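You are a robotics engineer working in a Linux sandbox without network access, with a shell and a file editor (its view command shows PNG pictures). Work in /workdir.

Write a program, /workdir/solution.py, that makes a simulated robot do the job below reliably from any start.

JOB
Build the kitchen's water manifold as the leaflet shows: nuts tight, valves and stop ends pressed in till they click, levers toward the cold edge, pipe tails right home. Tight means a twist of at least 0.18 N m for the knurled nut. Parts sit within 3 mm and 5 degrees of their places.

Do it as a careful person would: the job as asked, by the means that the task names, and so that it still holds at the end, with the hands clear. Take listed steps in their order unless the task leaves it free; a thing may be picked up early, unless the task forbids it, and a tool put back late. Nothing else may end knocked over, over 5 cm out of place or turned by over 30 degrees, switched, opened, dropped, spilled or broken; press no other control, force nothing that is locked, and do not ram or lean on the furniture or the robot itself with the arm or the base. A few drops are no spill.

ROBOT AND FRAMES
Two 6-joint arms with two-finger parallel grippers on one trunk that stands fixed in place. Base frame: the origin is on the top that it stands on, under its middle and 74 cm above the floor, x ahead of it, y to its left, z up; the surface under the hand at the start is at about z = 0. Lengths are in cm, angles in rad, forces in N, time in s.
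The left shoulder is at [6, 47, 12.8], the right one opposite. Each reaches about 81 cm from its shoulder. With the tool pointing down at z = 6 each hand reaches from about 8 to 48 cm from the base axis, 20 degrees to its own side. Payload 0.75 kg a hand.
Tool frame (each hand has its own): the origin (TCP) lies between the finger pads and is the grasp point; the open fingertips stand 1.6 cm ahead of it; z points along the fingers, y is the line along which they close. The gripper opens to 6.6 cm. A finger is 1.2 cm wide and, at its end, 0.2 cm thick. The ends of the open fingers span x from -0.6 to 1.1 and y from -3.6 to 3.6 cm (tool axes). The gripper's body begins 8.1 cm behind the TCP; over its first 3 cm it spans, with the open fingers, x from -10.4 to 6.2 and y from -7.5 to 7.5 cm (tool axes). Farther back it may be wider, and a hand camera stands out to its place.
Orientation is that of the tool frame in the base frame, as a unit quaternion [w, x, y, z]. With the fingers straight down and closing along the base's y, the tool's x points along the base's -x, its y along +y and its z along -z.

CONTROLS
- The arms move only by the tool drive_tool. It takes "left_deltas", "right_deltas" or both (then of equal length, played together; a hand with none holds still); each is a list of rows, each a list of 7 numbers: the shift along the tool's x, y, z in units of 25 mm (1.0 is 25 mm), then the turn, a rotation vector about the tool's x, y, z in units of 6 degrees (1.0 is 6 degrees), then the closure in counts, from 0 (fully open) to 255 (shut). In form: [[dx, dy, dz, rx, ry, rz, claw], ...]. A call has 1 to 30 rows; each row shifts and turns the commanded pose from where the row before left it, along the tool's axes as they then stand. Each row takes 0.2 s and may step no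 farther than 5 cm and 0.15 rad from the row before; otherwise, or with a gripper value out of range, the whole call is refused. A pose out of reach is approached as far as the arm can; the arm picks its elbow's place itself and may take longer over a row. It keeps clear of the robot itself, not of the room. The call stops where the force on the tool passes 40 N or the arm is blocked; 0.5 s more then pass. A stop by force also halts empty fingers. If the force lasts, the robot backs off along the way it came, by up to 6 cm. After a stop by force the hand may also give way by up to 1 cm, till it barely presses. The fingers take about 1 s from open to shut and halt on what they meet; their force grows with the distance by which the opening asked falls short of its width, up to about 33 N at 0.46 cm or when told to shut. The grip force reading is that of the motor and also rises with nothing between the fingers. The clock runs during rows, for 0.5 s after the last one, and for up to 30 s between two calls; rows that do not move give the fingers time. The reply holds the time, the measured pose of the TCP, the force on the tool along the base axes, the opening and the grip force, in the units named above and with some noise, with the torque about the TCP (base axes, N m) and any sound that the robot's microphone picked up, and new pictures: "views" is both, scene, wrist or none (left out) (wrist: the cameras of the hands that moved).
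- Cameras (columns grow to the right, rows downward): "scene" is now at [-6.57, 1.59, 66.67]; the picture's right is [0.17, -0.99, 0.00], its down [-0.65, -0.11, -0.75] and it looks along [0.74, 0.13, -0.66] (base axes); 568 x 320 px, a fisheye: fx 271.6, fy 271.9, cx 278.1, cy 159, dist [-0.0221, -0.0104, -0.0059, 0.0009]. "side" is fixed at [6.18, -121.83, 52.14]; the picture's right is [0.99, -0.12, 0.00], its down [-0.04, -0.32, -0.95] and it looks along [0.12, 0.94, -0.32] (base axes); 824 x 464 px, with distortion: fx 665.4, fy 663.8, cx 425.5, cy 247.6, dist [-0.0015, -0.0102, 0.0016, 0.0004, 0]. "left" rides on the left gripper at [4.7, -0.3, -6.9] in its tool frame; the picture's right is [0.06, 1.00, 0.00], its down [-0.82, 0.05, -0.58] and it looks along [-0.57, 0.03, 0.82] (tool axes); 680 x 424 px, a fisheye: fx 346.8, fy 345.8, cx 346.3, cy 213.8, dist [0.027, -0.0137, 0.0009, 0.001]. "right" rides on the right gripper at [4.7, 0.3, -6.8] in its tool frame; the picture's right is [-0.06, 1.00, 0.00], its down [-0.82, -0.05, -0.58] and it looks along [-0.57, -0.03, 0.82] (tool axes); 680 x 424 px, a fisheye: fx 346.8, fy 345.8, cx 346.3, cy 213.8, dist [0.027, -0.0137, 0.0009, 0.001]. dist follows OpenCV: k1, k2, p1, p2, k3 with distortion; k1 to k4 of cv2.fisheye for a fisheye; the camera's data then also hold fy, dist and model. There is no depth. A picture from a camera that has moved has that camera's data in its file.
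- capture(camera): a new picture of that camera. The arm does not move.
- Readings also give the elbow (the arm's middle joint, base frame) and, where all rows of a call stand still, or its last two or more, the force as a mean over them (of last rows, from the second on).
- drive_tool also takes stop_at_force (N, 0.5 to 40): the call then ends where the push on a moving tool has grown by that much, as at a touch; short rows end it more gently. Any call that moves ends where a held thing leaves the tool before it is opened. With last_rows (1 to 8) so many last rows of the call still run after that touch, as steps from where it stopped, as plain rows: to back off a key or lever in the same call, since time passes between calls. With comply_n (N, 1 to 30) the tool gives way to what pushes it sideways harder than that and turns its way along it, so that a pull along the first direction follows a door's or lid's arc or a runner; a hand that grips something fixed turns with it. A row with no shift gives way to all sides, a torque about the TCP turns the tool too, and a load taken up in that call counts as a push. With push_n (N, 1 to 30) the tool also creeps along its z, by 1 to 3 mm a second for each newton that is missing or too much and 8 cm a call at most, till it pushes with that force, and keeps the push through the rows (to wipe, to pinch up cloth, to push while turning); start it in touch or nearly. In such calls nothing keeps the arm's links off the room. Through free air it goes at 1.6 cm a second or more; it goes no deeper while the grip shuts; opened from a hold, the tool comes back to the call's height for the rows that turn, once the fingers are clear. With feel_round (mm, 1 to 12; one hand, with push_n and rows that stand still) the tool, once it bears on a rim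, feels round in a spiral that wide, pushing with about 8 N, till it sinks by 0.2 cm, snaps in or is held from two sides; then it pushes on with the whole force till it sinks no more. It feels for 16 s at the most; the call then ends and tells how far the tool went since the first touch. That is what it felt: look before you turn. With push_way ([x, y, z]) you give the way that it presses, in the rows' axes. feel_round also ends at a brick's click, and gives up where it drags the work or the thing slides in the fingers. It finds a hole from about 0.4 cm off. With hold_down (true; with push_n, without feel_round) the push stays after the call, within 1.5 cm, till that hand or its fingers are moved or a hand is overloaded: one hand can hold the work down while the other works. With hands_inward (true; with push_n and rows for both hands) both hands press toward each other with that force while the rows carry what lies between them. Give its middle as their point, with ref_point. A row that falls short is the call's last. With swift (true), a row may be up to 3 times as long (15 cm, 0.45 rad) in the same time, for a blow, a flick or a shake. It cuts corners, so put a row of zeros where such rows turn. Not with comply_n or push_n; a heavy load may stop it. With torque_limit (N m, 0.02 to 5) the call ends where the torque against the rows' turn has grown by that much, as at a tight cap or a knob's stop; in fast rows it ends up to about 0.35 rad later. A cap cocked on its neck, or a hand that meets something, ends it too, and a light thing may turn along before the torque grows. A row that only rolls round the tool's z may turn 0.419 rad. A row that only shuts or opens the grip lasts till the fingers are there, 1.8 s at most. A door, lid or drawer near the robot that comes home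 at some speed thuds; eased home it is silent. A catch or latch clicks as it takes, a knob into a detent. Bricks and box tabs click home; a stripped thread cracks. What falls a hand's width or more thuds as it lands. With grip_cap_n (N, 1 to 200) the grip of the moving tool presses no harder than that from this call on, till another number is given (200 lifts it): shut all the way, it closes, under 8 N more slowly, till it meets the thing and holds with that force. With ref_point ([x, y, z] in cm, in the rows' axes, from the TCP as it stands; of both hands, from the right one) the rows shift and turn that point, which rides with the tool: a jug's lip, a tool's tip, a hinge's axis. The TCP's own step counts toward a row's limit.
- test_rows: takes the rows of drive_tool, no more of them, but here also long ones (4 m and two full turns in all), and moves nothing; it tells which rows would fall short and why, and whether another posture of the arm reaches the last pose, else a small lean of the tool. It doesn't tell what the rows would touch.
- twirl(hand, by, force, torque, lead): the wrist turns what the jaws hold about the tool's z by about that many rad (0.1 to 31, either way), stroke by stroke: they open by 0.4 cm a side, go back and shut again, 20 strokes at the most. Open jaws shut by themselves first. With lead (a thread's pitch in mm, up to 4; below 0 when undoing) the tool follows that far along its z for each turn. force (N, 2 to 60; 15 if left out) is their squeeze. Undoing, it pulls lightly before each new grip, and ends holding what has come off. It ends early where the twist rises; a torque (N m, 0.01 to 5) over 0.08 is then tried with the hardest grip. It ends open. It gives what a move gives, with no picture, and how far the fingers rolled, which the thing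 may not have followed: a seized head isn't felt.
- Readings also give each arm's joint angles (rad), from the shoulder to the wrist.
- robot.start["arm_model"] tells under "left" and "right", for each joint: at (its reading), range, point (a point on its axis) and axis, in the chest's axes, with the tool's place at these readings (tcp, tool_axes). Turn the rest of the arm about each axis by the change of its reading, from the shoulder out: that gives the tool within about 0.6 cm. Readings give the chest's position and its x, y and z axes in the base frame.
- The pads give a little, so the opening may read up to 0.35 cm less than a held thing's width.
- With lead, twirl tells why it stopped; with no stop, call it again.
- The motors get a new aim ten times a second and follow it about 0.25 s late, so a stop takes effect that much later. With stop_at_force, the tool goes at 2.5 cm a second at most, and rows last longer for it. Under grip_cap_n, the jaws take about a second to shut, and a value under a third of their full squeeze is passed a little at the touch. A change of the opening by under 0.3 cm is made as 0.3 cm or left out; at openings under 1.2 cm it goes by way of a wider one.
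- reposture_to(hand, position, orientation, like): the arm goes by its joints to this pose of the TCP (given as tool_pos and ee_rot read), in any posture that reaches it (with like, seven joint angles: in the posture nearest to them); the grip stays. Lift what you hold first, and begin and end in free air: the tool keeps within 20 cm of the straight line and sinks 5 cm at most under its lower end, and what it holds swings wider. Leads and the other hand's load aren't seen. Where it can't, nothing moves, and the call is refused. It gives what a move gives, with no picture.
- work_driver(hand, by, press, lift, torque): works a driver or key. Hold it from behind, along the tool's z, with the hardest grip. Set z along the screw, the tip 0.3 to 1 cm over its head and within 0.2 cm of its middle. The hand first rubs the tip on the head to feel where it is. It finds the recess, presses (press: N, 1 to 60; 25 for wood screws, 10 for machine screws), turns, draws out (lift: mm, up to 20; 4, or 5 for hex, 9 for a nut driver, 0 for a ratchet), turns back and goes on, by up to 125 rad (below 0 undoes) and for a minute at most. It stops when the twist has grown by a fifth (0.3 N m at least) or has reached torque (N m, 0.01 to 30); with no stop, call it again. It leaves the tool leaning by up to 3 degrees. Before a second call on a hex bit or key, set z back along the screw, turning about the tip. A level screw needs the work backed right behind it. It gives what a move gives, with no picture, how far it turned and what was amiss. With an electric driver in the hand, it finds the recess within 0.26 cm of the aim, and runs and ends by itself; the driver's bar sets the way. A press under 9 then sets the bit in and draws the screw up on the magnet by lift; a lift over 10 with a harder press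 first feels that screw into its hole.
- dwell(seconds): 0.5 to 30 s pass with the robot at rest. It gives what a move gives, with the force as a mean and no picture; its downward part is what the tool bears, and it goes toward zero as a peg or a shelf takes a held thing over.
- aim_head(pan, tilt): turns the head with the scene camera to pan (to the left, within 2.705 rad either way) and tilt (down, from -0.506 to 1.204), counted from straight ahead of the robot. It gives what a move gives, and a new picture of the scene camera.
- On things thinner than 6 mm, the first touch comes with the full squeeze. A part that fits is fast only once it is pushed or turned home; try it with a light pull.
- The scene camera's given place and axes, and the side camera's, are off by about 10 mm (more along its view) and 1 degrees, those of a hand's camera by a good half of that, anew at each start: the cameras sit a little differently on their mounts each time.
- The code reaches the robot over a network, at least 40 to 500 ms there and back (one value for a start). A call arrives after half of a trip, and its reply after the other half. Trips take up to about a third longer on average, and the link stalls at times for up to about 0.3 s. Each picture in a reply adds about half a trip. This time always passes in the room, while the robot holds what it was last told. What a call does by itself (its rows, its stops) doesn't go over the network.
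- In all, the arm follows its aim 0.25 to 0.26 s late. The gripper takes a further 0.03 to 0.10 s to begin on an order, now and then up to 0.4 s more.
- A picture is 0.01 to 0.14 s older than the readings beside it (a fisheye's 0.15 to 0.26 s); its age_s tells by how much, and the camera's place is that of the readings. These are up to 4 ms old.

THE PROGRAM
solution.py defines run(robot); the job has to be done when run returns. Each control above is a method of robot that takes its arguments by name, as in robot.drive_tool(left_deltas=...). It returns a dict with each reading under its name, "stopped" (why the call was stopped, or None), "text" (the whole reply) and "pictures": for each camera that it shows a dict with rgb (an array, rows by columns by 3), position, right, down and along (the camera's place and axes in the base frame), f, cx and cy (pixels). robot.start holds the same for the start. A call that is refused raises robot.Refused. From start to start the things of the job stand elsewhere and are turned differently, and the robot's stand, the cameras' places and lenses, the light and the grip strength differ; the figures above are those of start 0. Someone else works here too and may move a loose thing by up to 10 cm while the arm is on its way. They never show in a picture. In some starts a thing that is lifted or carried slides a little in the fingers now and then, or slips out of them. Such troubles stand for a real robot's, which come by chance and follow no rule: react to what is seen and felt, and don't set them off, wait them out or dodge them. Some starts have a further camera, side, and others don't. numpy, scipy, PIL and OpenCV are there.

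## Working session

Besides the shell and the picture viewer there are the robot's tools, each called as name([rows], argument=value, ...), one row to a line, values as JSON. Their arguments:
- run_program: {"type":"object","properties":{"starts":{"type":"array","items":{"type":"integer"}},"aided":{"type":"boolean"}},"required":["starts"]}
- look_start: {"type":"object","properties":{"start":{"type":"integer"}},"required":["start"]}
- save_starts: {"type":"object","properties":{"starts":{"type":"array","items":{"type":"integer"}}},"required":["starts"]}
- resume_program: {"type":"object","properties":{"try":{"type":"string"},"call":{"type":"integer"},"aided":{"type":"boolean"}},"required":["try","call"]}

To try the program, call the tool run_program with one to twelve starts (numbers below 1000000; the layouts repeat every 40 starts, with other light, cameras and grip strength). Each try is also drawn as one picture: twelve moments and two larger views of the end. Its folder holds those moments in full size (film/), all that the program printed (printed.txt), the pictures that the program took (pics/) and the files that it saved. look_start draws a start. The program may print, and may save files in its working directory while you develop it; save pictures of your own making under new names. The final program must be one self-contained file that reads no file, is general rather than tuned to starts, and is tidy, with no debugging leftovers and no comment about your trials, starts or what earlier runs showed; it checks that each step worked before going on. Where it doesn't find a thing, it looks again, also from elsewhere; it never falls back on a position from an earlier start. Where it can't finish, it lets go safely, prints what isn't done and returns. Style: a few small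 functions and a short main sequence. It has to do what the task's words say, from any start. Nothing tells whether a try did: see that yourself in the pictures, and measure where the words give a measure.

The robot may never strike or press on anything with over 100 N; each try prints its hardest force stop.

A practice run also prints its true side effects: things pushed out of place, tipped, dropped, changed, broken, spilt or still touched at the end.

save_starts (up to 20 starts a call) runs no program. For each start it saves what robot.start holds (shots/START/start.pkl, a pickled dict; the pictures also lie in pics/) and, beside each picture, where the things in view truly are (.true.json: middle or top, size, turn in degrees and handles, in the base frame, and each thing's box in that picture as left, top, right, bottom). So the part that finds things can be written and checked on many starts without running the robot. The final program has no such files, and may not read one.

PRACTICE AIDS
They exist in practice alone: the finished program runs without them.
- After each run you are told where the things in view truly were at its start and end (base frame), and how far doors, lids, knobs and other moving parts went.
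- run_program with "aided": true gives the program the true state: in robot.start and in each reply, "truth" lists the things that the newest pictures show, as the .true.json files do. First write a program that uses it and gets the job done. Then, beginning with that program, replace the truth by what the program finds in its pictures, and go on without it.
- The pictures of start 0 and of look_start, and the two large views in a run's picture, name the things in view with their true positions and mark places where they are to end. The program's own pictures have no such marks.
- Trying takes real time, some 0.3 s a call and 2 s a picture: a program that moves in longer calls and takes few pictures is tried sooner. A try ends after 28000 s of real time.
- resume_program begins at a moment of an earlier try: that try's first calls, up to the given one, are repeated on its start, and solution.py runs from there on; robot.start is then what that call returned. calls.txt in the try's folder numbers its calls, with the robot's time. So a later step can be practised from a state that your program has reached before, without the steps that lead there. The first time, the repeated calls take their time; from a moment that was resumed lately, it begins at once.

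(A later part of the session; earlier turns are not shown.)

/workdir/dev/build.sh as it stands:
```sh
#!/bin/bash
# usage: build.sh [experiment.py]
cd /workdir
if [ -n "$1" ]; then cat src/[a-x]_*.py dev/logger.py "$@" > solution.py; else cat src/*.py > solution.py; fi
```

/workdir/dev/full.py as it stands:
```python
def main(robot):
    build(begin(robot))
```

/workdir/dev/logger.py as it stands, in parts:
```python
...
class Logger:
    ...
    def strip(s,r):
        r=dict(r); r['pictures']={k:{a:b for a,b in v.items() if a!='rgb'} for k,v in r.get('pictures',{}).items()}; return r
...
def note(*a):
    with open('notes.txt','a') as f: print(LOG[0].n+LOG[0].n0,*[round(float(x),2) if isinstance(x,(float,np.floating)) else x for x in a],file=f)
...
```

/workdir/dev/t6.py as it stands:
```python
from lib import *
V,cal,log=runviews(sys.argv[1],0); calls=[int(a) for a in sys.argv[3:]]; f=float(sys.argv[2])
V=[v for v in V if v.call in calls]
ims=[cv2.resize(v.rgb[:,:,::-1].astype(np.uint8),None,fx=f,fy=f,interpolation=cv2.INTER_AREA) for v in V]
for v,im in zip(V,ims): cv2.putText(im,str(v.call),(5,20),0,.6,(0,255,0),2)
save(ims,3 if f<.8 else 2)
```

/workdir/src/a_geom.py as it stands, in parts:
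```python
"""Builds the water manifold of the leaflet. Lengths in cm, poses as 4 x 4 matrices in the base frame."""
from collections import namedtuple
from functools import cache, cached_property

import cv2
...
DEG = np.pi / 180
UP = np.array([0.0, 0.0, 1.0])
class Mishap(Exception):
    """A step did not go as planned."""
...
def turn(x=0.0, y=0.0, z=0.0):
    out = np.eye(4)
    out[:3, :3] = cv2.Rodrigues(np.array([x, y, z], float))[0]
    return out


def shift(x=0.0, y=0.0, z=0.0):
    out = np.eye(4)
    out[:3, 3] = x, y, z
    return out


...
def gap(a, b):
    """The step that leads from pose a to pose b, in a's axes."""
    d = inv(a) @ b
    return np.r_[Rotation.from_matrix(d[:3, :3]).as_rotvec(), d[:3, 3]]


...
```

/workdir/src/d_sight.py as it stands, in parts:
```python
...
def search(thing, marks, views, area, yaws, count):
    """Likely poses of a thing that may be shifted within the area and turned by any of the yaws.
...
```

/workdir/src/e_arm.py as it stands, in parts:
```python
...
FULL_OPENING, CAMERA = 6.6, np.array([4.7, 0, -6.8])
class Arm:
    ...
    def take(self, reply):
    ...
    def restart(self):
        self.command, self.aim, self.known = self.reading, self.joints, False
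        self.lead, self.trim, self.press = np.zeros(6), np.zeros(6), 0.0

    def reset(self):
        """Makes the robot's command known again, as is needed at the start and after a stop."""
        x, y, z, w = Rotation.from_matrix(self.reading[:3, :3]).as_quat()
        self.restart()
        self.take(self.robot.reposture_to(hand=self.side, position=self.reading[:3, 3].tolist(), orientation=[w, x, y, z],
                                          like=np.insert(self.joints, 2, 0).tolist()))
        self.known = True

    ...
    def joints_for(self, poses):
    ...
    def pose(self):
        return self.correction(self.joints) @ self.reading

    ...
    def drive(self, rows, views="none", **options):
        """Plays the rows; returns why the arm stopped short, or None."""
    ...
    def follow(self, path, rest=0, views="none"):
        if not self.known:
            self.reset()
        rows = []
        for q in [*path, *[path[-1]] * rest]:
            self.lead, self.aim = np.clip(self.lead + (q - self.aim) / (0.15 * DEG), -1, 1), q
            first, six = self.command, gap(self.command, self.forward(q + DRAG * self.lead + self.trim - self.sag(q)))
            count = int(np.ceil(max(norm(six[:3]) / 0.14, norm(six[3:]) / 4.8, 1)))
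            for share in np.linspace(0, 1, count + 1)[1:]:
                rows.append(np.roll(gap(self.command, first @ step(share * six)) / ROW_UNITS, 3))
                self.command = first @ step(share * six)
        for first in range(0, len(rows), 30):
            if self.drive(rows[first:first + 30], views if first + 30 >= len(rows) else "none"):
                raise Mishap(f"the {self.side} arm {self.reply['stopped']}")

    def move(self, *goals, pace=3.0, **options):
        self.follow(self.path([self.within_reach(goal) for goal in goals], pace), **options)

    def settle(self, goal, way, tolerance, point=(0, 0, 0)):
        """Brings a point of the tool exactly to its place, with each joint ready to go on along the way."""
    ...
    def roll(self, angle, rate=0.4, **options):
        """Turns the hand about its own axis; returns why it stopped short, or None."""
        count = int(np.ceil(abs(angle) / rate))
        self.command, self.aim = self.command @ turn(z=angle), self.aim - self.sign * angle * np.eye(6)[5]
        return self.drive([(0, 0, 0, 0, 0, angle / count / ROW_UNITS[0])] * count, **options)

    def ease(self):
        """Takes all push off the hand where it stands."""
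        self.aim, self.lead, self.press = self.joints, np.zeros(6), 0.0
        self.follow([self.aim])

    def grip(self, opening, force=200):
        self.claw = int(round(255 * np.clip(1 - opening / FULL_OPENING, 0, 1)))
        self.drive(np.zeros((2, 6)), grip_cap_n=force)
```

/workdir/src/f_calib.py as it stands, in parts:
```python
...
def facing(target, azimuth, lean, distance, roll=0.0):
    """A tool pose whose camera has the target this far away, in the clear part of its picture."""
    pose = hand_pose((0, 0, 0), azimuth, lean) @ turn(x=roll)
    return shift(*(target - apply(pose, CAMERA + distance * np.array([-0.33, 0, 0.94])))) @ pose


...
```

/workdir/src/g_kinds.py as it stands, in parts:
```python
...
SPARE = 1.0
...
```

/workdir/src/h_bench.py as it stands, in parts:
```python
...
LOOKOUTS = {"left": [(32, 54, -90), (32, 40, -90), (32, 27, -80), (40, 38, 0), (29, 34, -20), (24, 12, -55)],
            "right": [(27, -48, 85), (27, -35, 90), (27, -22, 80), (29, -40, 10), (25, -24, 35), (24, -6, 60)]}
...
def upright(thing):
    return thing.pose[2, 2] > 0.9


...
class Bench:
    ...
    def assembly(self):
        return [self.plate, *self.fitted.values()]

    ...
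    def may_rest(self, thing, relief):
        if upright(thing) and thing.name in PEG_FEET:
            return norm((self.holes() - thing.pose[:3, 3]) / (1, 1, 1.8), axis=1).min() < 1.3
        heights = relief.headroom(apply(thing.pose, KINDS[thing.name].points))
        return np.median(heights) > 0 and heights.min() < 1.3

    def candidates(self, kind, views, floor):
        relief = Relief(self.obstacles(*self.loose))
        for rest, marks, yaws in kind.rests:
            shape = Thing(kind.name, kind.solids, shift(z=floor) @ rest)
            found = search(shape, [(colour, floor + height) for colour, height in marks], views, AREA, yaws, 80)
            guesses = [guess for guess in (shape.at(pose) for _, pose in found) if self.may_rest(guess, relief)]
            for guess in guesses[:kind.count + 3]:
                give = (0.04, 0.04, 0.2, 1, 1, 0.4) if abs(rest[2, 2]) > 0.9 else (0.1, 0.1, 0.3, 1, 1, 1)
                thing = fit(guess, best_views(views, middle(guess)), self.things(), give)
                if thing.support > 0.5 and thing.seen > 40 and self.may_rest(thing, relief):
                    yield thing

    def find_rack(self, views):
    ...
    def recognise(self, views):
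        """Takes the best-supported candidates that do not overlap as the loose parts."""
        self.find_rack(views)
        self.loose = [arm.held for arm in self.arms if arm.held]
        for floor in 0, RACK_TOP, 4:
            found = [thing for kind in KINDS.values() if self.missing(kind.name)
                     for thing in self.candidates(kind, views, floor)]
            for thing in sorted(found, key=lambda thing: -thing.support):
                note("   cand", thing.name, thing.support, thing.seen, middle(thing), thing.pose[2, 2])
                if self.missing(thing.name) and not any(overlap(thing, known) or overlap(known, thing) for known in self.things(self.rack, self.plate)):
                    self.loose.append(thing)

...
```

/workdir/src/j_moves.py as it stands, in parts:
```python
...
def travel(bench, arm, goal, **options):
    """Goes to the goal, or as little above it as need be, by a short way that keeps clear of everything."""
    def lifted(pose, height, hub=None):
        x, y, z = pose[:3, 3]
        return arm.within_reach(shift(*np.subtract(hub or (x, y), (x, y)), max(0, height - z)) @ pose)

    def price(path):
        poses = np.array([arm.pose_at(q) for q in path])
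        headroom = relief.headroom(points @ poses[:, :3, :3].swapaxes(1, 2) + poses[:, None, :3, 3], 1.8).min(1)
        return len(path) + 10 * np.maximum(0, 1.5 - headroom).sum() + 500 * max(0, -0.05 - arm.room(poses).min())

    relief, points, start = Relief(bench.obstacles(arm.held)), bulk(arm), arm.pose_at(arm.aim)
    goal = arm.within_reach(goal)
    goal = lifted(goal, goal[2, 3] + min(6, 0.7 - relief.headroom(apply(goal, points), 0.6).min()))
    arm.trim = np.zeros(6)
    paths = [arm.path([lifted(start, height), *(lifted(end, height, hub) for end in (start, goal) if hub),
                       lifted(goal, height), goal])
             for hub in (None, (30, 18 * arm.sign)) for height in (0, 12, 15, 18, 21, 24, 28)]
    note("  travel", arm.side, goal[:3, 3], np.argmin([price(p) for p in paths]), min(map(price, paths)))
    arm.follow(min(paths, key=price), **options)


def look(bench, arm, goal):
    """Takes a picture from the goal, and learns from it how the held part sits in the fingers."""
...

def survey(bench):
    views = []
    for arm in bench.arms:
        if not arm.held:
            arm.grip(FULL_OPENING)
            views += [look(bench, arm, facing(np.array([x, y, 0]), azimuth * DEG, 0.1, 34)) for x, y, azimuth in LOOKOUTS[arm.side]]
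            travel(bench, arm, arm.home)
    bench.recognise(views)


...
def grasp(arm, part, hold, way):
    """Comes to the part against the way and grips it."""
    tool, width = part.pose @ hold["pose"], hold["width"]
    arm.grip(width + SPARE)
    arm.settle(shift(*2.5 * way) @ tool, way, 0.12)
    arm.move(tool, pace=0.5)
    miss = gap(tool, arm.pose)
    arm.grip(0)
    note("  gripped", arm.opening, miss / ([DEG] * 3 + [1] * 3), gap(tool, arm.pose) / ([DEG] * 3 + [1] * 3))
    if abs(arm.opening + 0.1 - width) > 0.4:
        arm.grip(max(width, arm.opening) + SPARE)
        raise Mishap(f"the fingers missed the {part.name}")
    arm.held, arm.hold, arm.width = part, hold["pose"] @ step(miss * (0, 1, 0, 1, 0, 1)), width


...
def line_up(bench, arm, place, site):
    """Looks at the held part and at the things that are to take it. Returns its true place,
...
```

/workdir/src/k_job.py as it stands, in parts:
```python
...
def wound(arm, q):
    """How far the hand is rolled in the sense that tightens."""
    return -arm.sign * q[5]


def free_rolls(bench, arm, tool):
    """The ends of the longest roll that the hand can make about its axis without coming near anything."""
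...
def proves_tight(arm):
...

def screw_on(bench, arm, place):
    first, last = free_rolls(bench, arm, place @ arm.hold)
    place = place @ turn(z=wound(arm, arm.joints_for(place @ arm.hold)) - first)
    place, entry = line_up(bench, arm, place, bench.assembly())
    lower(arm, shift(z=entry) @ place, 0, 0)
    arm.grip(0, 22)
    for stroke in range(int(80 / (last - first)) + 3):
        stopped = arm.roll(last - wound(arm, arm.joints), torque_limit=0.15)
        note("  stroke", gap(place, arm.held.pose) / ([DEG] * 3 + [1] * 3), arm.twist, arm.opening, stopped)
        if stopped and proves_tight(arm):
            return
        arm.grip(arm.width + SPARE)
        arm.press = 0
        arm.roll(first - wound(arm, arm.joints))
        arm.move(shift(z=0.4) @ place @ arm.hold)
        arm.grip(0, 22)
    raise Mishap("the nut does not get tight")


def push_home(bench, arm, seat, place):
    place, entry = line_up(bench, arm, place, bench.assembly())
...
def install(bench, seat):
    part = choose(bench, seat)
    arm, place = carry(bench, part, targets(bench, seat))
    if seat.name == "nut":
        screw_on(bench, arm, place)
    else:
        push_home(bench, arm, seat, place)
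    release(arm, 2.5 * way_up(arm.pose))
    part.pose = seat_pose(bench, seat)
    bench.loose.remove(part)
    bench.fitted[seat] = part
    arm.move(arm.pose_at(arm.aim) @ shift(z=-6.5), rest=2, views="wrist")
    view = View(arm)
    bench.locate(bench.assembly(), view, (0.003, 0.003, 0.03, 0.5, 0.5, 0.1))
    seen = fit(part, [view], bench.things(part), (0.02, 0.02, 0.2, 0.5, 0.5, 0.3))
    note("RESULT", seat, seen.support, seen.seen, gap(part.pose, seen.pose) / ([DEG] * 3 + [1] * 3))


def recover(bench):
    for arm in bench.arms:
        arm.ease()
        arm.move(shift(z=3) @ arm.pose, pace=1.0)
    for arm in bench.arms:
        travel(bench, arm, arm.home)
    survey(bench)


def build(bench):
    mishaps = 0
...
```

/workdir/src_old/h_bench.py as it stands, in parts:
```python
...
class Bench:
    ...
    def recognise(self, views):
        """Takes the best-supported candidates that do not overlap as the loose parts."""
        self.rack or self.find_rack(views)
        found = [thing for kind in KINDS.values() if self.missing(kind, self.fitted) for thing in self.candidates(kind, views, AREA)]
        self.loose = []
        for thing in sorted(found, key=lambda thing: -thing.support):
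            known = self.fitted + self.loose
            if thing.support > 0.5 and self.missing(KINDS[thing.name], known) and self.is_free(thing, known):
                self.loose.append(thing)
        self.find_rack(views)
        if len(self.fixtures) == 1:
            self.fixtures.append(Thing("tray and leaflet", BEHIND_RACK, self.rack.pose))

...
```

View /workdir/out/a.png

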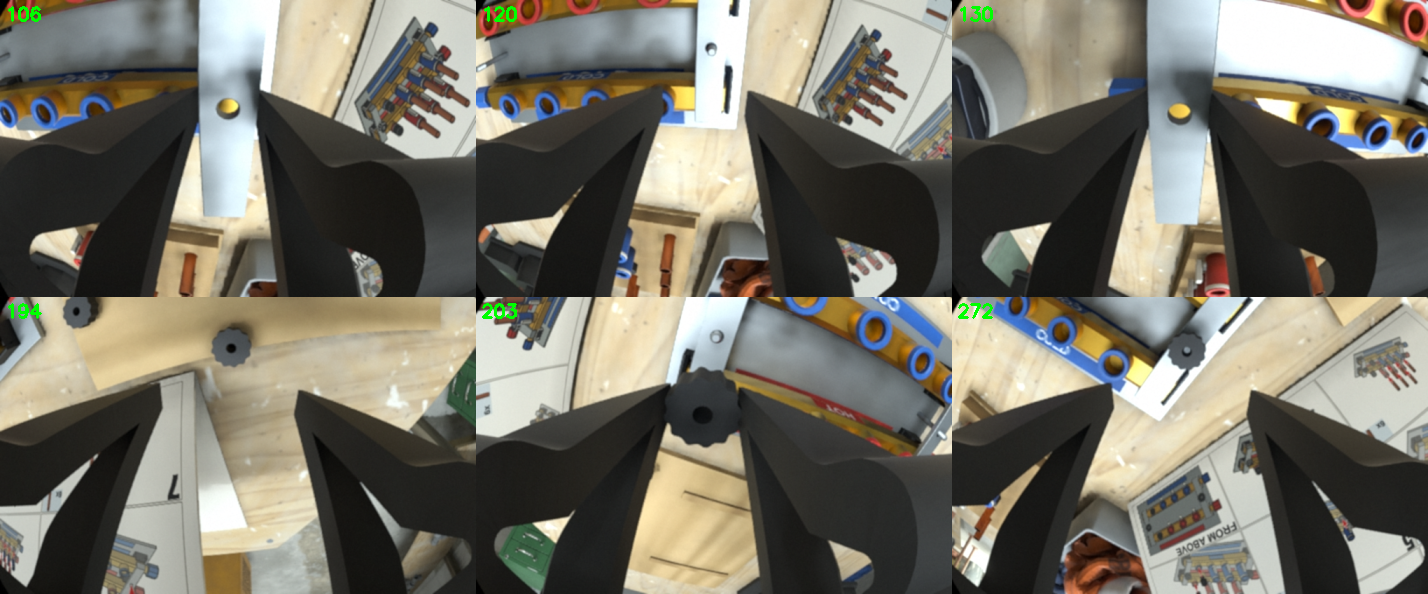

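```bash
cd /workdir && cat > dev/sub.py <<'E'
import glob
def sub(a,b,n=1):
    fs=[f for f in glob.glob('/workdir/src/*.py') if a in open(f).read()]
    assert len(fs)==1,(fs,a)
    s=open(fs[0]).read(); assert n==0 or s.count(a)==1,(s.count(a),a); open(fs[0],'w').write(s.replace(a,b))
def func(name,new):
    """replace a top-level function or a method by name (def line prefix)"""
    import re
    hits=[]
    for f in glob.glob('/workdir/src/*.py'):
        s=open(f).read()
        for m in re.finditer(r'^( *)def %s\('%name,s,re.M): hits.append((f,s,m))
    assert len(hits)==1,(name,len(hits))
    f,s,m=hits[0]; ind=len(m.group(1))
    e=re.compile(r'\n+(?= {0,%d}[^ \n])|\n+\Z'%ind).search(s,m.end())
    open(f,'w').write(s[:m.start()]+new.strip('\n')+s[e.start():] if new.strip() else s[:m.start()]+s[e.end():])
E
cd dev; python3 - <<'E'
from sub import *
func('reset','''
    def align(self):
        """Tells the robot the command afresh, as it drifts over many rows and is lost at a stop."""
        if not self.known:
            self.command, self.known = self.reading, True
        x, y, z, w = Rotation.from_matrix(self.command[:3, :3]).as_quat()
        with suppress(self.robot.Refused):
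            self.take(self.robot.reposture_to(hand=self.side, position=self.command[:3, 3].tolist(),
                                              orientation=[w, x, y, z], like=np.insert(self.joints, 2, 0).tolist()))
''')
sub('self.reset()','self.align()')
sub('from collections import namedtuple\n','from collections import namedtuple\nfrom contextlib import suppress\n')
sub('''    arm.trim = np.zeros(6)
    paths''','''    arm.align()
    arm.trim = np.zeros(6)
    paths''')
sub('''    def ease(self):''','''    def feel_for_hole(self):
        self.drive(np.zeros((3, 6)), push_n=8, feel_round=5, push_way=(-self.pose[2, :3]).tolist())
        note("  FEEL", [l[:400] for l in self.reply["text"].split("\\n") if not l.startswith(("left_", "right_", "time", "chest", "head", "truth"))])
        self.restart()

    def ease(self):''')
func('lower','''
def sink(arm, goal, force):
    """Lets the hand down toward the goal, pressing harder step by step, till the part clicks or stops.
    Returns how far the hand stays above the goal."""
    aim, height = np.inf, arm.pose[2, 3] - goal[2, 3]
    while height > -0.9 and "snap" not in arm.heard:
        aim = min(aim, height - 0.55)
        arm.move(shift(z=aim) @ goal, pace=0.2)
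        before, height = height, arm.pose[2, 3] - goal[2, 3]
        note("  lower", arm.press, gap(goal @ inv(arm.hold), arm.held.pose) / ([DEG] * 3 + [1] * 3), np.array(arm.reply[arm.side + "_force"]), arm.heard)
        if before - height < 0.12:
            if arm.press >= force:
                break
            arm.press += 4
    return height


def lower(arm, place, entry, force):
    """Puts the held part into its place, pressing fully only once it has gone in. Returns how far it stays short."""
    goal, arm.heard = place @ arm.hold, ""
    arm.move(shift(z=entry + 2.7) @ goal, pace=1.5)
    arm.settle(shift(z=entry + 0.7) @ goal, UP, 0.1, inv(arm.hold)[:3, 3])
    height = sink(arm, goal, min(force, 8))
    if height > max(0.5, entry - 0.6):
        arm.feel_for_hole()
        goal = shift(*(arm.held.pose - place)[:2, 3]) @ goal
        height = sink(arm, goal, min(force, 8))
    return sink(arm, goal, force) if force > 8 and height < entry - 0.6 else height
''')
sub('''    arm.move(tool, pace=0.5)
    miss''','''    arm.move(tool, pace=0.5)
    short = way @ (arm.pose - tool)[:3, 3]
    if short > 0.12:
        arm.move(shift(*-short * way) @ tool)
    miss''')
sub('heights.min() < 1.3','heights.min() < 1.9')
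sub('''                if thing.support > 0.5 and thing.seen > 40 and self.may_rest(thing, relief):
                    yield thing''','''                if thing.support > 0.5 and thing.seen > 40 and self.may_rest(thing, relief):
                    thing.support += 0.1 * upright(thing)
                    yield thing''')
sub('''        self.loose = [arm.held for arm in self.arms if arm.held]
''','''        self.loose = []
''')
func('survey','''
def survey(bench):
    views = []
    for arm in bench.arms:
        arm.grip(FULL_OPENING)
        views += [look(bench, arm, facing(np.array([x, y, 0]), azimuth * DEG, 0.1, 34)) for x, y, azimuth in LOOKOUTS[arm.side]]
        travel(bench, arm, arm.home)
    bench.recognise(views)
''')
func('recover','''
def recover(bench):
    for arm in bench.arms:
        arm.ease()
        arm.move(shift(z=3) @ arm.pose, pace=1.0)
    if not any(arm.held for arm in bench.arms):
        for arm in bench.arms:
            travel(bench, arm, arm.home)
        survey(bench)
''')
func('screw_on','''
def screw_on(bench, arm, place):
    first, last = free_rolls(bench, arm, place @ arm.hold)
    place = place @ turn(z=wound(arm, arm.joints_for(place @ arm.hold)) - first)
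    place, entry = line_up(bench, arm, place, bench.assembly())
    lower(arm, shift(z=entry) @ place, 0, 0)
    start = place @ arm.hold
    start[2, 3] = place[2, 3] + 1.9
    arm.grip(0, 22)
    for stroke in range(int(80 / (last - first)) + 3):
        stopped = arm.roll(last - wound(arm, arm.joints), torque_limit=0.15)
        note("  stroke", gap(place, arm.held.pose) / ([DEG] * 3 + [1] * 3), arm.pose[2, 3] - start[2, 3], arm.twist, arm.opening, stopped)
        if stopped and proves_tight(arm):
            return
        arm.grip(arm.width + SPARE)
        arm.roll(first - wound(arm, arm.joints))
        arm.move(start)
        arm.grip(0, 22)
    raise Mishap("the nut does not get tight")
''')
sub('note("RESULT", seat,','note("RESULT", *seat[1:4],')
E
cd ..; dev/build.sh dev/full.py; python3 -c "import solution"
```

```text
(no output)
```

run_program(starts=[6,0])

```text
start 6: the program ran to its end; ended at 739 s after 314 calls; force stops 0; side effects: none; picture: runs/020_start6/film.png
truly, at the start (base frame, cm): manifold wall plate middle [28.6, 7.0, 2.7], turned 7.0 degrees; hot manifold middle [32.5, 35.1, 3.4], turned -90.0 degrees; cold manifold middle [25.7, 35.1, 3.4], turned -90.0 degrees; pipe tail middle [31.5, -32.9, 4.3], turned 180.0 degrees; pipe tail middle [31.5, -38.3, 4.3], turned 180.0 degrees; pipe tail middle [37.9, -16.7, 4.3], turned 180.0 degrees; pipe tail middle [37.9, -22.1, 4.3], turned 180.0 degrees; pipe tail middle [37.9, -27.5, 4.3], turned 180.0 degrees; pipe tail middle [37.9, -32.9, 4.3], turned 180.0 degrees; bridge clamp middle [39.5, 41.1, 1.5], turned -90.0 degrees; bridge clamp middle [47.2, 49.4, 0.7], turned 113.0 degrees; red stem valve middle [24.5, -16.7, 4.2], turned -90.0 degrees;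 red stem valve middle [24.5, -22.1, 4.2], turned -90.0 degrees; red stem valve middle [24.5, -27.5, 4.2], turned -90.0 degrees; stop end middle [25.1, -32.9, 2.7], turned 180.0 degrees; blue stem valve middle [21.9, -45.4, 1.1], turned -94.0 degrees
truly, at the end (base frame, cm): manifold wall plate middle [28.6, 8.0, 2.7], turned 6.0 degrees; hot manifold middle [26.5, 11.7, 3.6], turned 6.0 degrees; cold manifold middle [27.3, 3.8, 3.6], turned 7.0 degrees; pipe tail middle [31.5, -32.9, 4.3], turned 180.0 degrees; pipe tail middle [31.5, -38.3, 4.3], turned 180.0 degrees; pipe tail middle [37.9, -16.7, 4.3], turned 180.0 degrees; pipe tail middle [37.9, -22.1, 4.3], turned 180.0 degrees; pipe tail middle [37.9, -27.5, 4.3], turned 180.0 degrees; pipe tail middle [37.9, -32.9, 4.3], turned 180.0 degrees; bridge clamp middle [17.8, 6.8, 3.8], turned -89.0 degrees; bridge clamp middle [39.2, 9.1, 3.8], turned 88.0 degrees; red stem valve middle [24.5, -16.7, 4.2], turned -90.0 degrees; red stem valve middle [24.5, -22.1, 4.2], turned -90.0 degrees; red stem valve middle [24.5, -27.5, 4.2], turned -90.0 degrees; stop end middle [25.1, -32.9, 2.7], turned 180.0 degrees; blue stem valve middle [21.9, -45.4, 1.1], turned -94.0 degrees
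~~~~~~^^^^^^^^^^^^^^^^^^^^^^^^^^^^^^^^^
  File "solution.py", line 591, in move
    self.follow(self.path([self.within_reach(goal) for goal in goals], pace), **options)
    ~~~~~~~~~~~^^^^^^^^^^^^^^^^^^^^^^^^^^^^^^^^^^^^^^^^^^^^^^^^^^^^^^^^^^^^^^^^^^^^^^^^^
  File "solution.py", line 588, in follow
    raise Mishap(f"the {self.side} arm {self.reply['stopped']}")
<run_path>.Mishap: the left arm stopped in row 3 (left hand): the held thing left the tool; the commanded pose is now the measured one

calls 314 cpu 70

start 0: the program ran to its end; ended at 921 s after 357 calls; force stops 1, the hardest at 40 N; side effects: none; picture: runs/020_start0/film.png
truly, at the start (base frame, cm): manifold wall plate middle [31.2, 7.5, 2.7], turned -86.0 degrees; hot manifold middle [27.5, 40.2, 3.4], turned -90.0 degrees; cold manifold middle [20.2, 38.4, 3.4], turned 79.0 degrees; pipe tail middle [26.5, -27.9, 4.3], turned -180.0 degrees; pipe tail middle [26.5, -33.3, 4.3], turned -180.0 degrees; pipe tail middle [32.9, -11.7, 4.3], turned -180.0 degrees; pipe tail middle [32.9, -17.1, 4.3], turned -180.0 degrees; pipe tail middle [32.9, -22.5, 4.3], turned -180.0 degrees; pipe tail middle [32.9, -27.9, 4.3], turned -180.0 degrees; bridge clamp middle [39.1, 46.0, 1.1], turned -179.0 degrees; bridge clamp middle [39.5, 54.9, 1.1], turned -96.0 degrees; red stem valve middle [19.5, -11.7, 4.2], turned -90.0 degrees; red stem valve middle [19.5, -17.1, 4.2], turned -90.0 degrees; red stem valve middle [19.5, -22.5, 4.2], turned -90.0 degrees; stop end middle [20.1, -27.9, 2.7], turned -180.0 degrees; blue stem valve middle [19.9, -38.4, 1.1], turned 49.0 degrees
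truly, at the end (base frame, cm): manifold wall plate middle [31.2, 7.5, 2.7], turned -86.0 degrees; hot manifold middle [35.0, 9.5, 3.6], turned -86.0 degrees; cold manifold middle [19.5, 38.5, 3.4], turned 79.0 degrees; pipe tail middle [26.5, -27.9, 4.3], turned -180.0 degrees; pipe tail middle [26.5, -33.3, 4.3], turned -180.0 degrees; pipe tail middle [32.9, -11.7, 4.3], turned -180.0 degrees; pipe tail middle [32.9, -17.1, 4.3], turned -180.0 degrees; pipe tail middle [32.9, -22.5, 4.3], turned -180.0 degrees; pipe tail middle [32.9, -27.9, 4.3], turned -180.0 degrees; bridge clamp middle [39.1, 46.0, 1.1], turned -179.0 degrees; bridge clamp middle [39.5, 54.9, 1.1], turned -96.0 degrees; red stem valve middle [19.5, -11.7, 4.2], turned -90.0 degrees; red stem valve middle [19.5, -17.1, 4.2], turned -90.0 degrees; red stem valve middle [19.5, -22.5, 4.2], turned -90.0 degrees; stop end middle [20.1, -27.9, 2.7], turned -180.0 degrees; blue stem valve middle [19.9, -38.4, 1.1], turned 49.0 degrees
   arm, place = carry(bench, part, targets(bench, seat))
                 ~~~~~^^^^^^^^^^^^^^^^^^^^^^^^^^^^^^^^^^^
  File "solution.py", line 1184, in carry
    pick(bench, arm, part, hold)
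    ~~~~^^^^^^^^^^^^^^^^^^^^^^^^
  File "solution.py", line 1106, in pick
    grasp(arm, part, hold, way_up(tool))
    ~~~~~^^^^^^^^^^^^^^^^^^^^^^^^^^^^^^^
  File "solution.py", line 1082, in grasp
    raise Mishap(f"the fingers missed the {part.name}")
<run_path>.Mishap: the fingers missed the cold manifold

calls 357 cpu 199
```

```bash
cd /workdir; grep -v -E "cand|settle|travel| cal " runs/020_start0/notes.txt | awk '$1>60 && $1<175' | cut -c1-150 | head -60;  grep cand runs/020_start0/notes.txt | awk '$1<70' | grep manif
```

```text
63   locate hot manifold 0.93 224 [ 0.31  0.21  0.02  0.03  0.08 -0.12]
67   gripped 2.58 [ 0.16  0.24 -0.16  0.03 -0.06  0.08] [ 0.16  0.24 -0.16  0.03 -0.06  0.12]
70   held 0.72 262 [-0.15 -0.25  0.29  0.    0.07  0.07]
70   locate plate 0.97 193 [ 0.01 -0.01 -0.11  0.03  0.02 -0.03]
77   lower 0.0 [ 0.33 -0.21  0.08 -0.17 -0.11  1.32] [-4.4  5.4 -4.4] 
78   lower 0.0 [ 0.24 -0.29  0.08 -0.12 -0.07  1.13] [-1.9  1.6 -1.5] 
79   lower 0.0 [ 0.32 -0.37  0.08 -0.07 -0.05  1.08] [-0.1 -0.5 -0.8] 
80   lower 4.0 [ 0.39 -0.46  0.06 -0.21 -0.09  0.66] [ 0.9 -0.5 -0.6] 
81   lower 4.0 [ 0.47 -0.54  0.06 -0.16 -0.06  0.37] [ 0.3 -1.5  0.5] 
82   lower 4.0 [ 0.47 -0.55  0.21 -0.15 -0.02  0.08] [ 1.  -1.8 -0.3] 
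83   lower 4.0 [ 0.47 -0.55  0.21 -0.17 -0.05 -0.04] [-0.8  1.3  6.5] 
84   lower 4.0 [ 0.55 -0.63  0.2  -0.17 -0.05 -0.05] [ 0.4 -1.3  8.5] 
88   locate plate 0.96 510 [ 0.36  0.06  0.05 -0.22 -0.01  0.03]
88 RESULT hot manifold 0 4.0 0.92 224 [-0.69  0.13  0.1   0.01 -0.05 -0.04]
88 checkpoint 1 t=280 cpu=60
88 plan cold manifold 0.59 left lean 0.37 [26.61  7.67  1.37] False
91   locate cold manifold 0.77 224 [ 0.46  0.76 -0.04 -0.01  0.05 -0.15]
98   STOP stopped in row 1 (left hand): the force on the tool passed its limit at 40 N (the readings are from after the stop); the commanded pose is n
98   gripped 0.0 [ 1.19  0.31 -0.06  0.1  -0.14 -2.12] [ 0.54  0.38  0.02  0.15  0.07 -2.39]
99 MISHAP the fingers missed the cold manifold
138 checkpoint 1 t=376 cpu=89
138 plan cold manifold 0.64 left lean 0.37 [26.61  7.67  1.37] False
141   locate cold manifold 0.85 229 [-0.55  0.53 -0.18 -0.14  0.04 -0.13]
150   gripped 0.0 [-0.83 -0.38  0.3   0.07  0.1  -3.89] [-0.74 -0.31  0.31  0.1   0.12 -3.86]
151 MISHAP the fingers missed the cold manifold
60    cand hot manifold 0.87 548 [26.5  40.43  3.46] 1.0
60    cand cold manifold 0.71 423 [19.85 41.79  3.45] 1.0
60    cand hot manifold 0.69 556 [26.49 41.93  3.45] 1.0
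60    cand hot manifold 0.66 550 [26.62 32.37  3.32] 1.0
60    cand cold manifold 0.64 552 [26.52 40.37  3.66] 1.0
60    cand cold manifold 0.63 383 [20.16 43.36  3.4 ] 1.0
```

```bash
cd /workdir; grep -v -E "cand|settle|travel| cal " runs/020_start6/notes.txt | awk '$1>85 && $1<290' | cut -c1-330 | head -100
```

```text
86   lower 4.0 [-0.31  0.09 -0.   -0.14 -0.04  0.06] [0.5 0.  5.4] 
87   lower 4.0 [-0.31  0.09 -0.   -0.14 -0.05  0.06] [ 1.1  0.7 14.4] 
91   locate plate 0.9 392 [ 0.41 -0.1   0.14 -0.08  0.01  0.07]
91 RESULT hot manifold 0 4.0 0.87 203 [-0.53 -0.2   0.07  0.03 -0.05 -0.05]
91 checkpoint 1 t=312 cpu=60
91 plan cold manifold 0.07 left lean 0.58 [29.56  3.11  1.41] False
94   locate cold manifold 0.81 212 [ 0.81  0.94 -0.01 -0.07  0.09  0.06]
98   gripped 2.57 [-0.14  0.11  0.26 -0.01 -0.12  0.1 ] [ 0.19  0.26  0.27  0.01 -0.19  0.23]
101   held 0.51 271 [ 0.03 -0.7   0.27 -0.1  -0.01  0.  ]
101   locate plate 0.64 154 [ 0.24 -0.03  0.37 -0.05  0.01 -0.11]
106   lower 0.0 [-0.31  0.09  0.29 -0.18 -0.11  1.38] [ 1.7 -1.8 -1.4] 
107   lower 0.0 [-0.31  0.08  0.31 -0.15 -0.13  1.11] [ 2.4 -2.  -1.1] 
108   lower 0.0 [-0.44  0.08 -0.02 -0.16 -0.13  0.94] [ 1.8 -2.9  1.1] 
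109   lower 0.0 [-0.43  0.07 -0.01 -0.15 -0.12  0.82] [ 1.3 -1.9  0.7] 
110   lower 0.0 [-0.44  0.07 -0.11 -0.15 -0.15  0.71] [ 1.3 -0.9  1.4] 
111   lower 4.0 [-0.09  0.04 -0.2  -0.14 -0.02  0.24] [ 2.2 -2.2  0.8] 
112   lower 4.0 [-0.1  -0.08 -0.19 -0.08 -0.03  0.1 ] [ 2.5 -1.5 11.9] 
113   lower 4.0 [-0.21 -0.19 -0.17 -0.07 -0.04  0.09] [ 1.7 -1.8 12.6] 
117   locate plate 0.81 447 [ 0.09 -0.15 -0.27  0.03  0.    0.06]
117 RESULT cold manifold 0 -4.0 0.77 212 [-0.36  0.07  0.01 -0.01 -0.03  0.04]
117 checkpoint 2 t=363 cpu=62
117 plan clamp 0.1 left lean 0.94 [39.63  8.63  3.16] False
120   locate clamp 0.95 104 [0.01 0.24 0.33 0.03 0.01 0.08]
125   gripped 1.97 [-0.39  0.    0.2   0.01  0.12 -0.36] [-0.61 -0.12  0.29 -0.09  0.15 -0.36]
128   held 0.81 120 [-0.01  0.22 -0.4  -0.05  0.02  0.41]
128   locate plate 0.76 249 [-0.21 -0.03  0.07 -0.06  0.04 -0.05]
133   lower 0.0 [-0.1   0.16  0.17  0.04 -0.06  1.49] [ 5.7 -6.1  1.9] 
134   lower 0.0 [-0.01  0.39  0.2  -0.   -0.03  1.23] [ 0.3 -0.9  2.5] 
135   lower 0.0 [-0.09  0.48  0.21 -0.05 -0.06  1.09] [ 3.  -2.7  3.5] 
136   lower 0.0 [-0.17  0.56  0.07 -0.05 -0.06  0.89] [ 2.2 -3.3  4.1] 
137   lower 0.0 [-0.17  0.56  0.09 -0.05 -0.09  0.72] [ 2.  -3.3  3.9] 
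138   lower 0.0 [-0.18  0.56  0.1  -0.04 -0.08  0.62] [ 2.1 -3.6  3.6] 
139   lower 4.0 [-0.17  0.71  0.13 -0.06 -0.03  0.31] [ 0.7 -1.2  3.7] 
140   lower 4.0 [-0.1   0.63  0.08 -0.06 -0.05 -0.04] [ 2.9 -4.4  3.8] 
141   lower 4.0 [-0.11  0.46  0.08 -0.05 -0.04 -0.22] [ 1.5 -3.3  8.6] 
142   lower 4.0 [-0.11  0.46  0.08 -0.06 -0.05 -0.24] [ 2.5 -3.4 11.8] 
146   locate plate 0.84 376 [-0.19  0.06 -0.05  0.06 -0.03  0.01]
146 RESULT clamp 10.8 0 0.76 44 [ 0.01  0.18 -0.17  0.14 -0.02  0.11]
146 checkpoint 3 t=417 cpu=64
146 plan clamp 0.11 left lean 0.56 [18.26  5.47  3.02] False
149   locate clamp 0.95 105 [ 0.25 -0.22 -1.01  0.24 -0.44  0.02]
153   gripped 1.97 [ 0.1   0.23 -0.05  0.07  0.12 -0.03] [ 0.1   0.24 -0.06  0.09  0.02  0.09]
156   held 0.83 141 [ 0.03 -0.27 -0.14 -0.13  0.    0.09]
156   locate plate 0.66 355 [-0.02 -0.05  0.15 -0.01  0.03  0.04]
161   lower 0.0 [ 0.05  0.53  0.43 -0.07 -0.01  1.7 ] [ 0.7 -1.6  2.4] 
162   lower 0.0 [ 0.04  0.53  0.46 -0.09 -0.03  1.38] [ 0.3 -1.8  3.5] 
163   lower 0.0 [ 0.02  0.53  0.49 -0.11 -0.05  1.02] [ 1.  -2.8  2.8] 
164   lower 0.0 [ 0.07  0.28  0.52 -0.03 -0.05  0.6 ] [-1.   1.1  1.2] 
165   lower 0.0 [ 0.14  0.19  0.54 -0.09 -0.06  0.25] [-0.6 -1.5  2.4] 
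166   lower 0.0 [ 0.04  0.12  0.49 -0.12 -0.07 -0.12] [ 0.4 -2.2  5.2] 
167   lower 0.0 [ 0.05  0.44  0.5  -0.17 -0.07 -0.21] [ 0.1 -5.4 13.2] 
168   lower 4.0 [ 0.06  0.76  0.53 -0.19 -0.08 -0.22] [-0.3 -5.6 17.4] 
172   locate plate 0.75 491 [ 0.02 -0.14 -0.06  0.04  0.01 -0.01]
172 RESULT clamp -10.8 0 0.82 55 [-0.16  0.11  0.52 -0.32 -0.02  0.15]
172 checkpoint 4 t=465 cpu=66
172 plan nut 0.02 left lean 0.66 [39.62  8.72  4.58] False
175   locate nut 0.62 51 [0.31 0.38 0.73 0.06 0.1  0.09]
181   gripped 2.32 [-0.14 -0.75 -0.13 -0.25  0.15 -0.  ] [-0.04 -0.89 -0.13 -0.27  0.15  0.02]
185   held 0.37 70 [ 0.01 -0.01  0.03  0.07  0.    0.06]
185   locate plate 0.8 439 [-0.02 -0.17  0.06  0.06 -0.05  0.05]
189   lower 0.0 [ 0.04  0.59 -0.09 -0.08  0.02  0.69] [-1.5  2.1 -1.2] 
190   lower 0.0 [-0.16  0.76 -0.07 -0.13  0.05  0.55] [ 2.9 -3.8  3.4] 
191   lower 0.0 [-0.02  0.68  0.11 -0.11  0.05  0.36] [-2.   2.7  0.9] 
192   lower 0.0 [ 0.03  0.22 -0.05 -0.    0.07  0.05] [-4.3  5.3  1.2] 
193   lower 0.0 [ 0.03  0.22 -0.04 -0.07  0.06 -0.13] [0.5 0.1 2.3] 
194   lower 0.0 [ 0.03  0.22 -0.03 -0.12  0.07 -0.24] [ 5.1 -5.8 11.1] 
196   stroke [-0.46  0.52 39.   -0.08 -0.03  0.59] 0.5 0.04 2.35 None
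201   stroke [-0.54 -0.02 39.63  0.1  -0.05  0.17] 0.09 0.04 2.35 None
206   stroke [-0.7   0.06 39.51  0.08 -0.08 -0.06] -0.15 0.06 2.35 None
211   stroke [-0.69 -0.31 39.61  0.19 -0.1  -0.16] -0.24 0.04 2.35 None
216   stroke [-0.63  0.21 39.64 -0.03 -0.19 -0.29] -0.38 0.06 2.35 None
221   stroke [-0.6   0.09 39.89  0.01 -0.18 -0.33] -0.42 0.08 2.35 None
226   STOP stopped in row 13 (left hand): the torque grew by the amount asked; the commanded pose is now the measured one [39.41  8.81  6.13]
226   stroke [ -1.33   0.19 111.12   0.32  -0.22  -0.34] -0.43 -0.26 2.38 stopped in row 13 (left hand): the torque grew by the amount asked; the commanded pose is now the measured one
238   twists [0.   0.06 0.24 0.15 0.14 0.14 0.2  0.15 0.17 0.15 0.14 0.16] 
244   STOP stopped in row 3 (left hand): the torque grew by the amount asked; the commanded pose is now the measured one [39.5   8.38  6.96]
244   stroke [  0.28   0.95 -17.92  -0.44   0.49   0.5 ] 0.4 -0.22 2.24 stopped in row 3 (left hand): the torque grew by the amount asked; the commanded pose is now the measured one
256   twists [ 0.   -0.03 -0.05  0.03  0.03  0.01  0.05  0.16  0.16  0.16  0.07  0.1 ] 
262   STOP stopped in row 3 (left hand): the torque grew by the amount asked; the commanded pose is now the measured one [39.48  8.65  6.29]
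262   stroke [  0.4    0.27 -18.05  -0.19   0.35  -0.18] -0.27 -0.22 2.32 stopped in row 3 (left hand): the torque grew by the amount asked; the commanded pose is now the measured one
268   twists [0.   0.07 0.17 0.2  0.32 0.32] 
273   locate plate 0.64 481 [ 0.04 -0.03  1.32 -0.13  0.4  -0.06]
273 RESULT nut 10.8 0 0.66 48 [-0.09  0.07  0.87  0.05 -0.02  0.06]
273 checkpoint 5 t=645 cpu=68
273 plan nut 0.02 left lean 0.82 [18.17  5.57  4.36] False
276   locate nut 0.75 51 [ 0.2   0.21  2.42 -0.08  0.13  0.07]
284   gripped 2.35 [ 0.13 -0.44 -0.32 -0.1   0.08 -0.09] [ 0.19 -0.22 -0.33 -0.06  0.14  0.03]
288   held 0.43 77 [ 0.03 -0.1   0.03 -0.04 -0.04 -0.09]
288   locate plate 0.58 411 [ 0.05  0.07  0.   -0.03 -0.04 -0.03]
```

```bash
cd /workdir; grep -v -E "cand|travel| cal " runs/020_start6/notes.txt | awk '$1>288' | cut -c1-170 | head -32; cd dev; python3 fr2.py 020_start6 left 194 266 | awk 'NR<8 || NR>30' | cut -c1-110; python3 t6.py 020_start6 .7 185 273 288 302 308 313
```

```text
290   settle [-0.05 -0.08  0.19] [-0.11  0.3  -0.08  0.16  0.13 -0.25] [0. 0. 0. 0. 0. 0.]
291   lower 0.0 [-0.11  0.3   0.11  0.    0.07  0.57] [ 1.8 -2.5  4.9] 
292   lower 0.0 [-0.16  0.41  0.13 -0.07  0.09  0.26] [ 0.7 -2.3  3.8] 
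293   lower 0.0 [-0.21  0.52  0.07 -0.14  0.05 -0.01] [ 1.6 -3.   9.1] 
294   lower 0.0 [-0.1   0.56  0.07 -0.14  0.05 -0.02] [ 1.  -2.8 14.3] 
296   stroke [ 0.01  0.91 39.62 -0.14 -0.07  0.75] 0.6 0.1 2.32 None
301   stroke [-0.42  0.3  39.48  0.04 -0.04  0.08] -0.07 0.03 2.35 None
306   stroke [-0.44  0.29 39.91  0.02 -0.06 -0.08] -0.23 0.06 2.32 None
311   STOP stopped in row 4 (left hand): the torque grew by the amount asked; the commanded pose is now the measured one [17.18  5.54  6.04]
311 MISHAP the nut slipped out of the fingers
314   STOP stopped in row 3 (left hand): the held thing left the tool; the commanded pose is now the measured one [17.16  5.42  9.31]
314 CRASH Traceback (most recent call last):
  File "solution.py", line 1316, in build
    install(bench, seats[0])
    ~~~~~~~^^^^^^^^^^^^^^^^^
  File "solution.py", line 1288, in install
    screw_on(bench, arm, place)
    ~~~~~~~~^^^^^^^^^^^^^^^^^^^
  File "solution.py", line 1266, in screw_on
    stopped = arm.roll(last - wound(arm, arm.joints), torque_limit=0.15)
  File "solution.py", line 611, in roll
    return self.drive([(0, 0, 0, 0, 0, angle / count / ROW_UNITS[0])] * count, **options)
           ~~~~~~~~~~^^^^^^^^^^^^^^^^^^^^^^^^^^^^^^^^^^^^^^^^^^^^^^^^^^^^^^^^^^^^^^^^^^^^
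  File "solution.py", line 572, in drive
    raise Mishap(f"the {name} slipped out of the fingers")
<run_path>.Mishap: the nut slipped out of the fingers
During handling of the above exception, another exception occurred:
Traceback (most recent call last):
  File "solution.py", line 1342, in run
    try: main(robot)
         ~~~~^^^^^^^
  File "solution.py", line 1366, in main
194 1 e [ 0.05  1.16  0.92  0.   -0.64 -0.03] dq [ 0.    0.11  0.06  0.   -0.11  0.  ] sag [ 1.75  0.48 -0.  ]
195 2 e [ 0.05  1.16  0.92  0.   -0.64 -0.03] dq [0. 0. 0. 0. 0. 0.] sag [ 1.75  0.48 -0.  ]
196 15 e [-0.06  1.27  0.64  0.   -0.12 -0.38] dq [   0.11   -0.11    0.29    0.     -0.52 -320.8 ] sag [ 1.74
197 2 e [-0.06  1.27  0.29  0.    0.05  0.02] dq [ 0.    0.    0.34  0.   -0.17 -0.4 ] sag [ 1.74  0.48 -0.  ]
198 15 e [-0.06  1.27  0.12  0.   -0.06  0.77] dq [  0.     0.     0.17   0.     0.11 320.17] sag [ 1.74  0.48
199 1 e [-0.06  1.24  0.26 -0.12 -0.05  0.49] dq [ 0.    0.11  0.    0.11 -0.23  0.52] sag [ 1.74  0.48 -0.  ]
200 2 e [ 0.11  1.24  0.26 -0.   -0.05  0.2 ] dq [-0.17  0.    0.   -0.11  0.    0.29] sag [ 1.74  0.48 -0.  ]
224 1 e [ 0.05  0.73  0.03  0.11  0.23 -0.03] dq [ 0.    0.    0.   -0.11  0.11  0.8 ] sag [ 1.75  0.47 -0.01]
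225 2 e [ 0.05  0.73  0.03  0.11  0.34 -0.03] dq [ 0.    0.    0.    0.   -0.11  0.  ] sag [ 1.75  0.47 -0.01]
242 1 e [-0.2  -1.08 -0.1  -0.09 -0.08  0.17] dq [-0.17 -0.4  -0.8  -0.11  0.97  0.52] sag [ 1.75  0.48 -0.01]
243 2 e [-0.26 -0.85  0.01 -0.21 -0.19  0.17] dq [ 0.06 -0.23 -0.11  0.11  0.11  0.  ] sag [ 1.75  0.48 -0.  ]
260 1 e [-0.2   0.4   0.43 -0.02 -0.08  0.39] dq [-0.06  0.    0.69 -0.29 -0.11  0.69] sag [ 1.75  0.47 -0.01]
261 2 e [-0.2   0.4   0.43 -0.02 -0.08  0.17] dq [0.   0.   0.   0.   0.   0.23] sag [ 1.75  0.47 -0.01]
```

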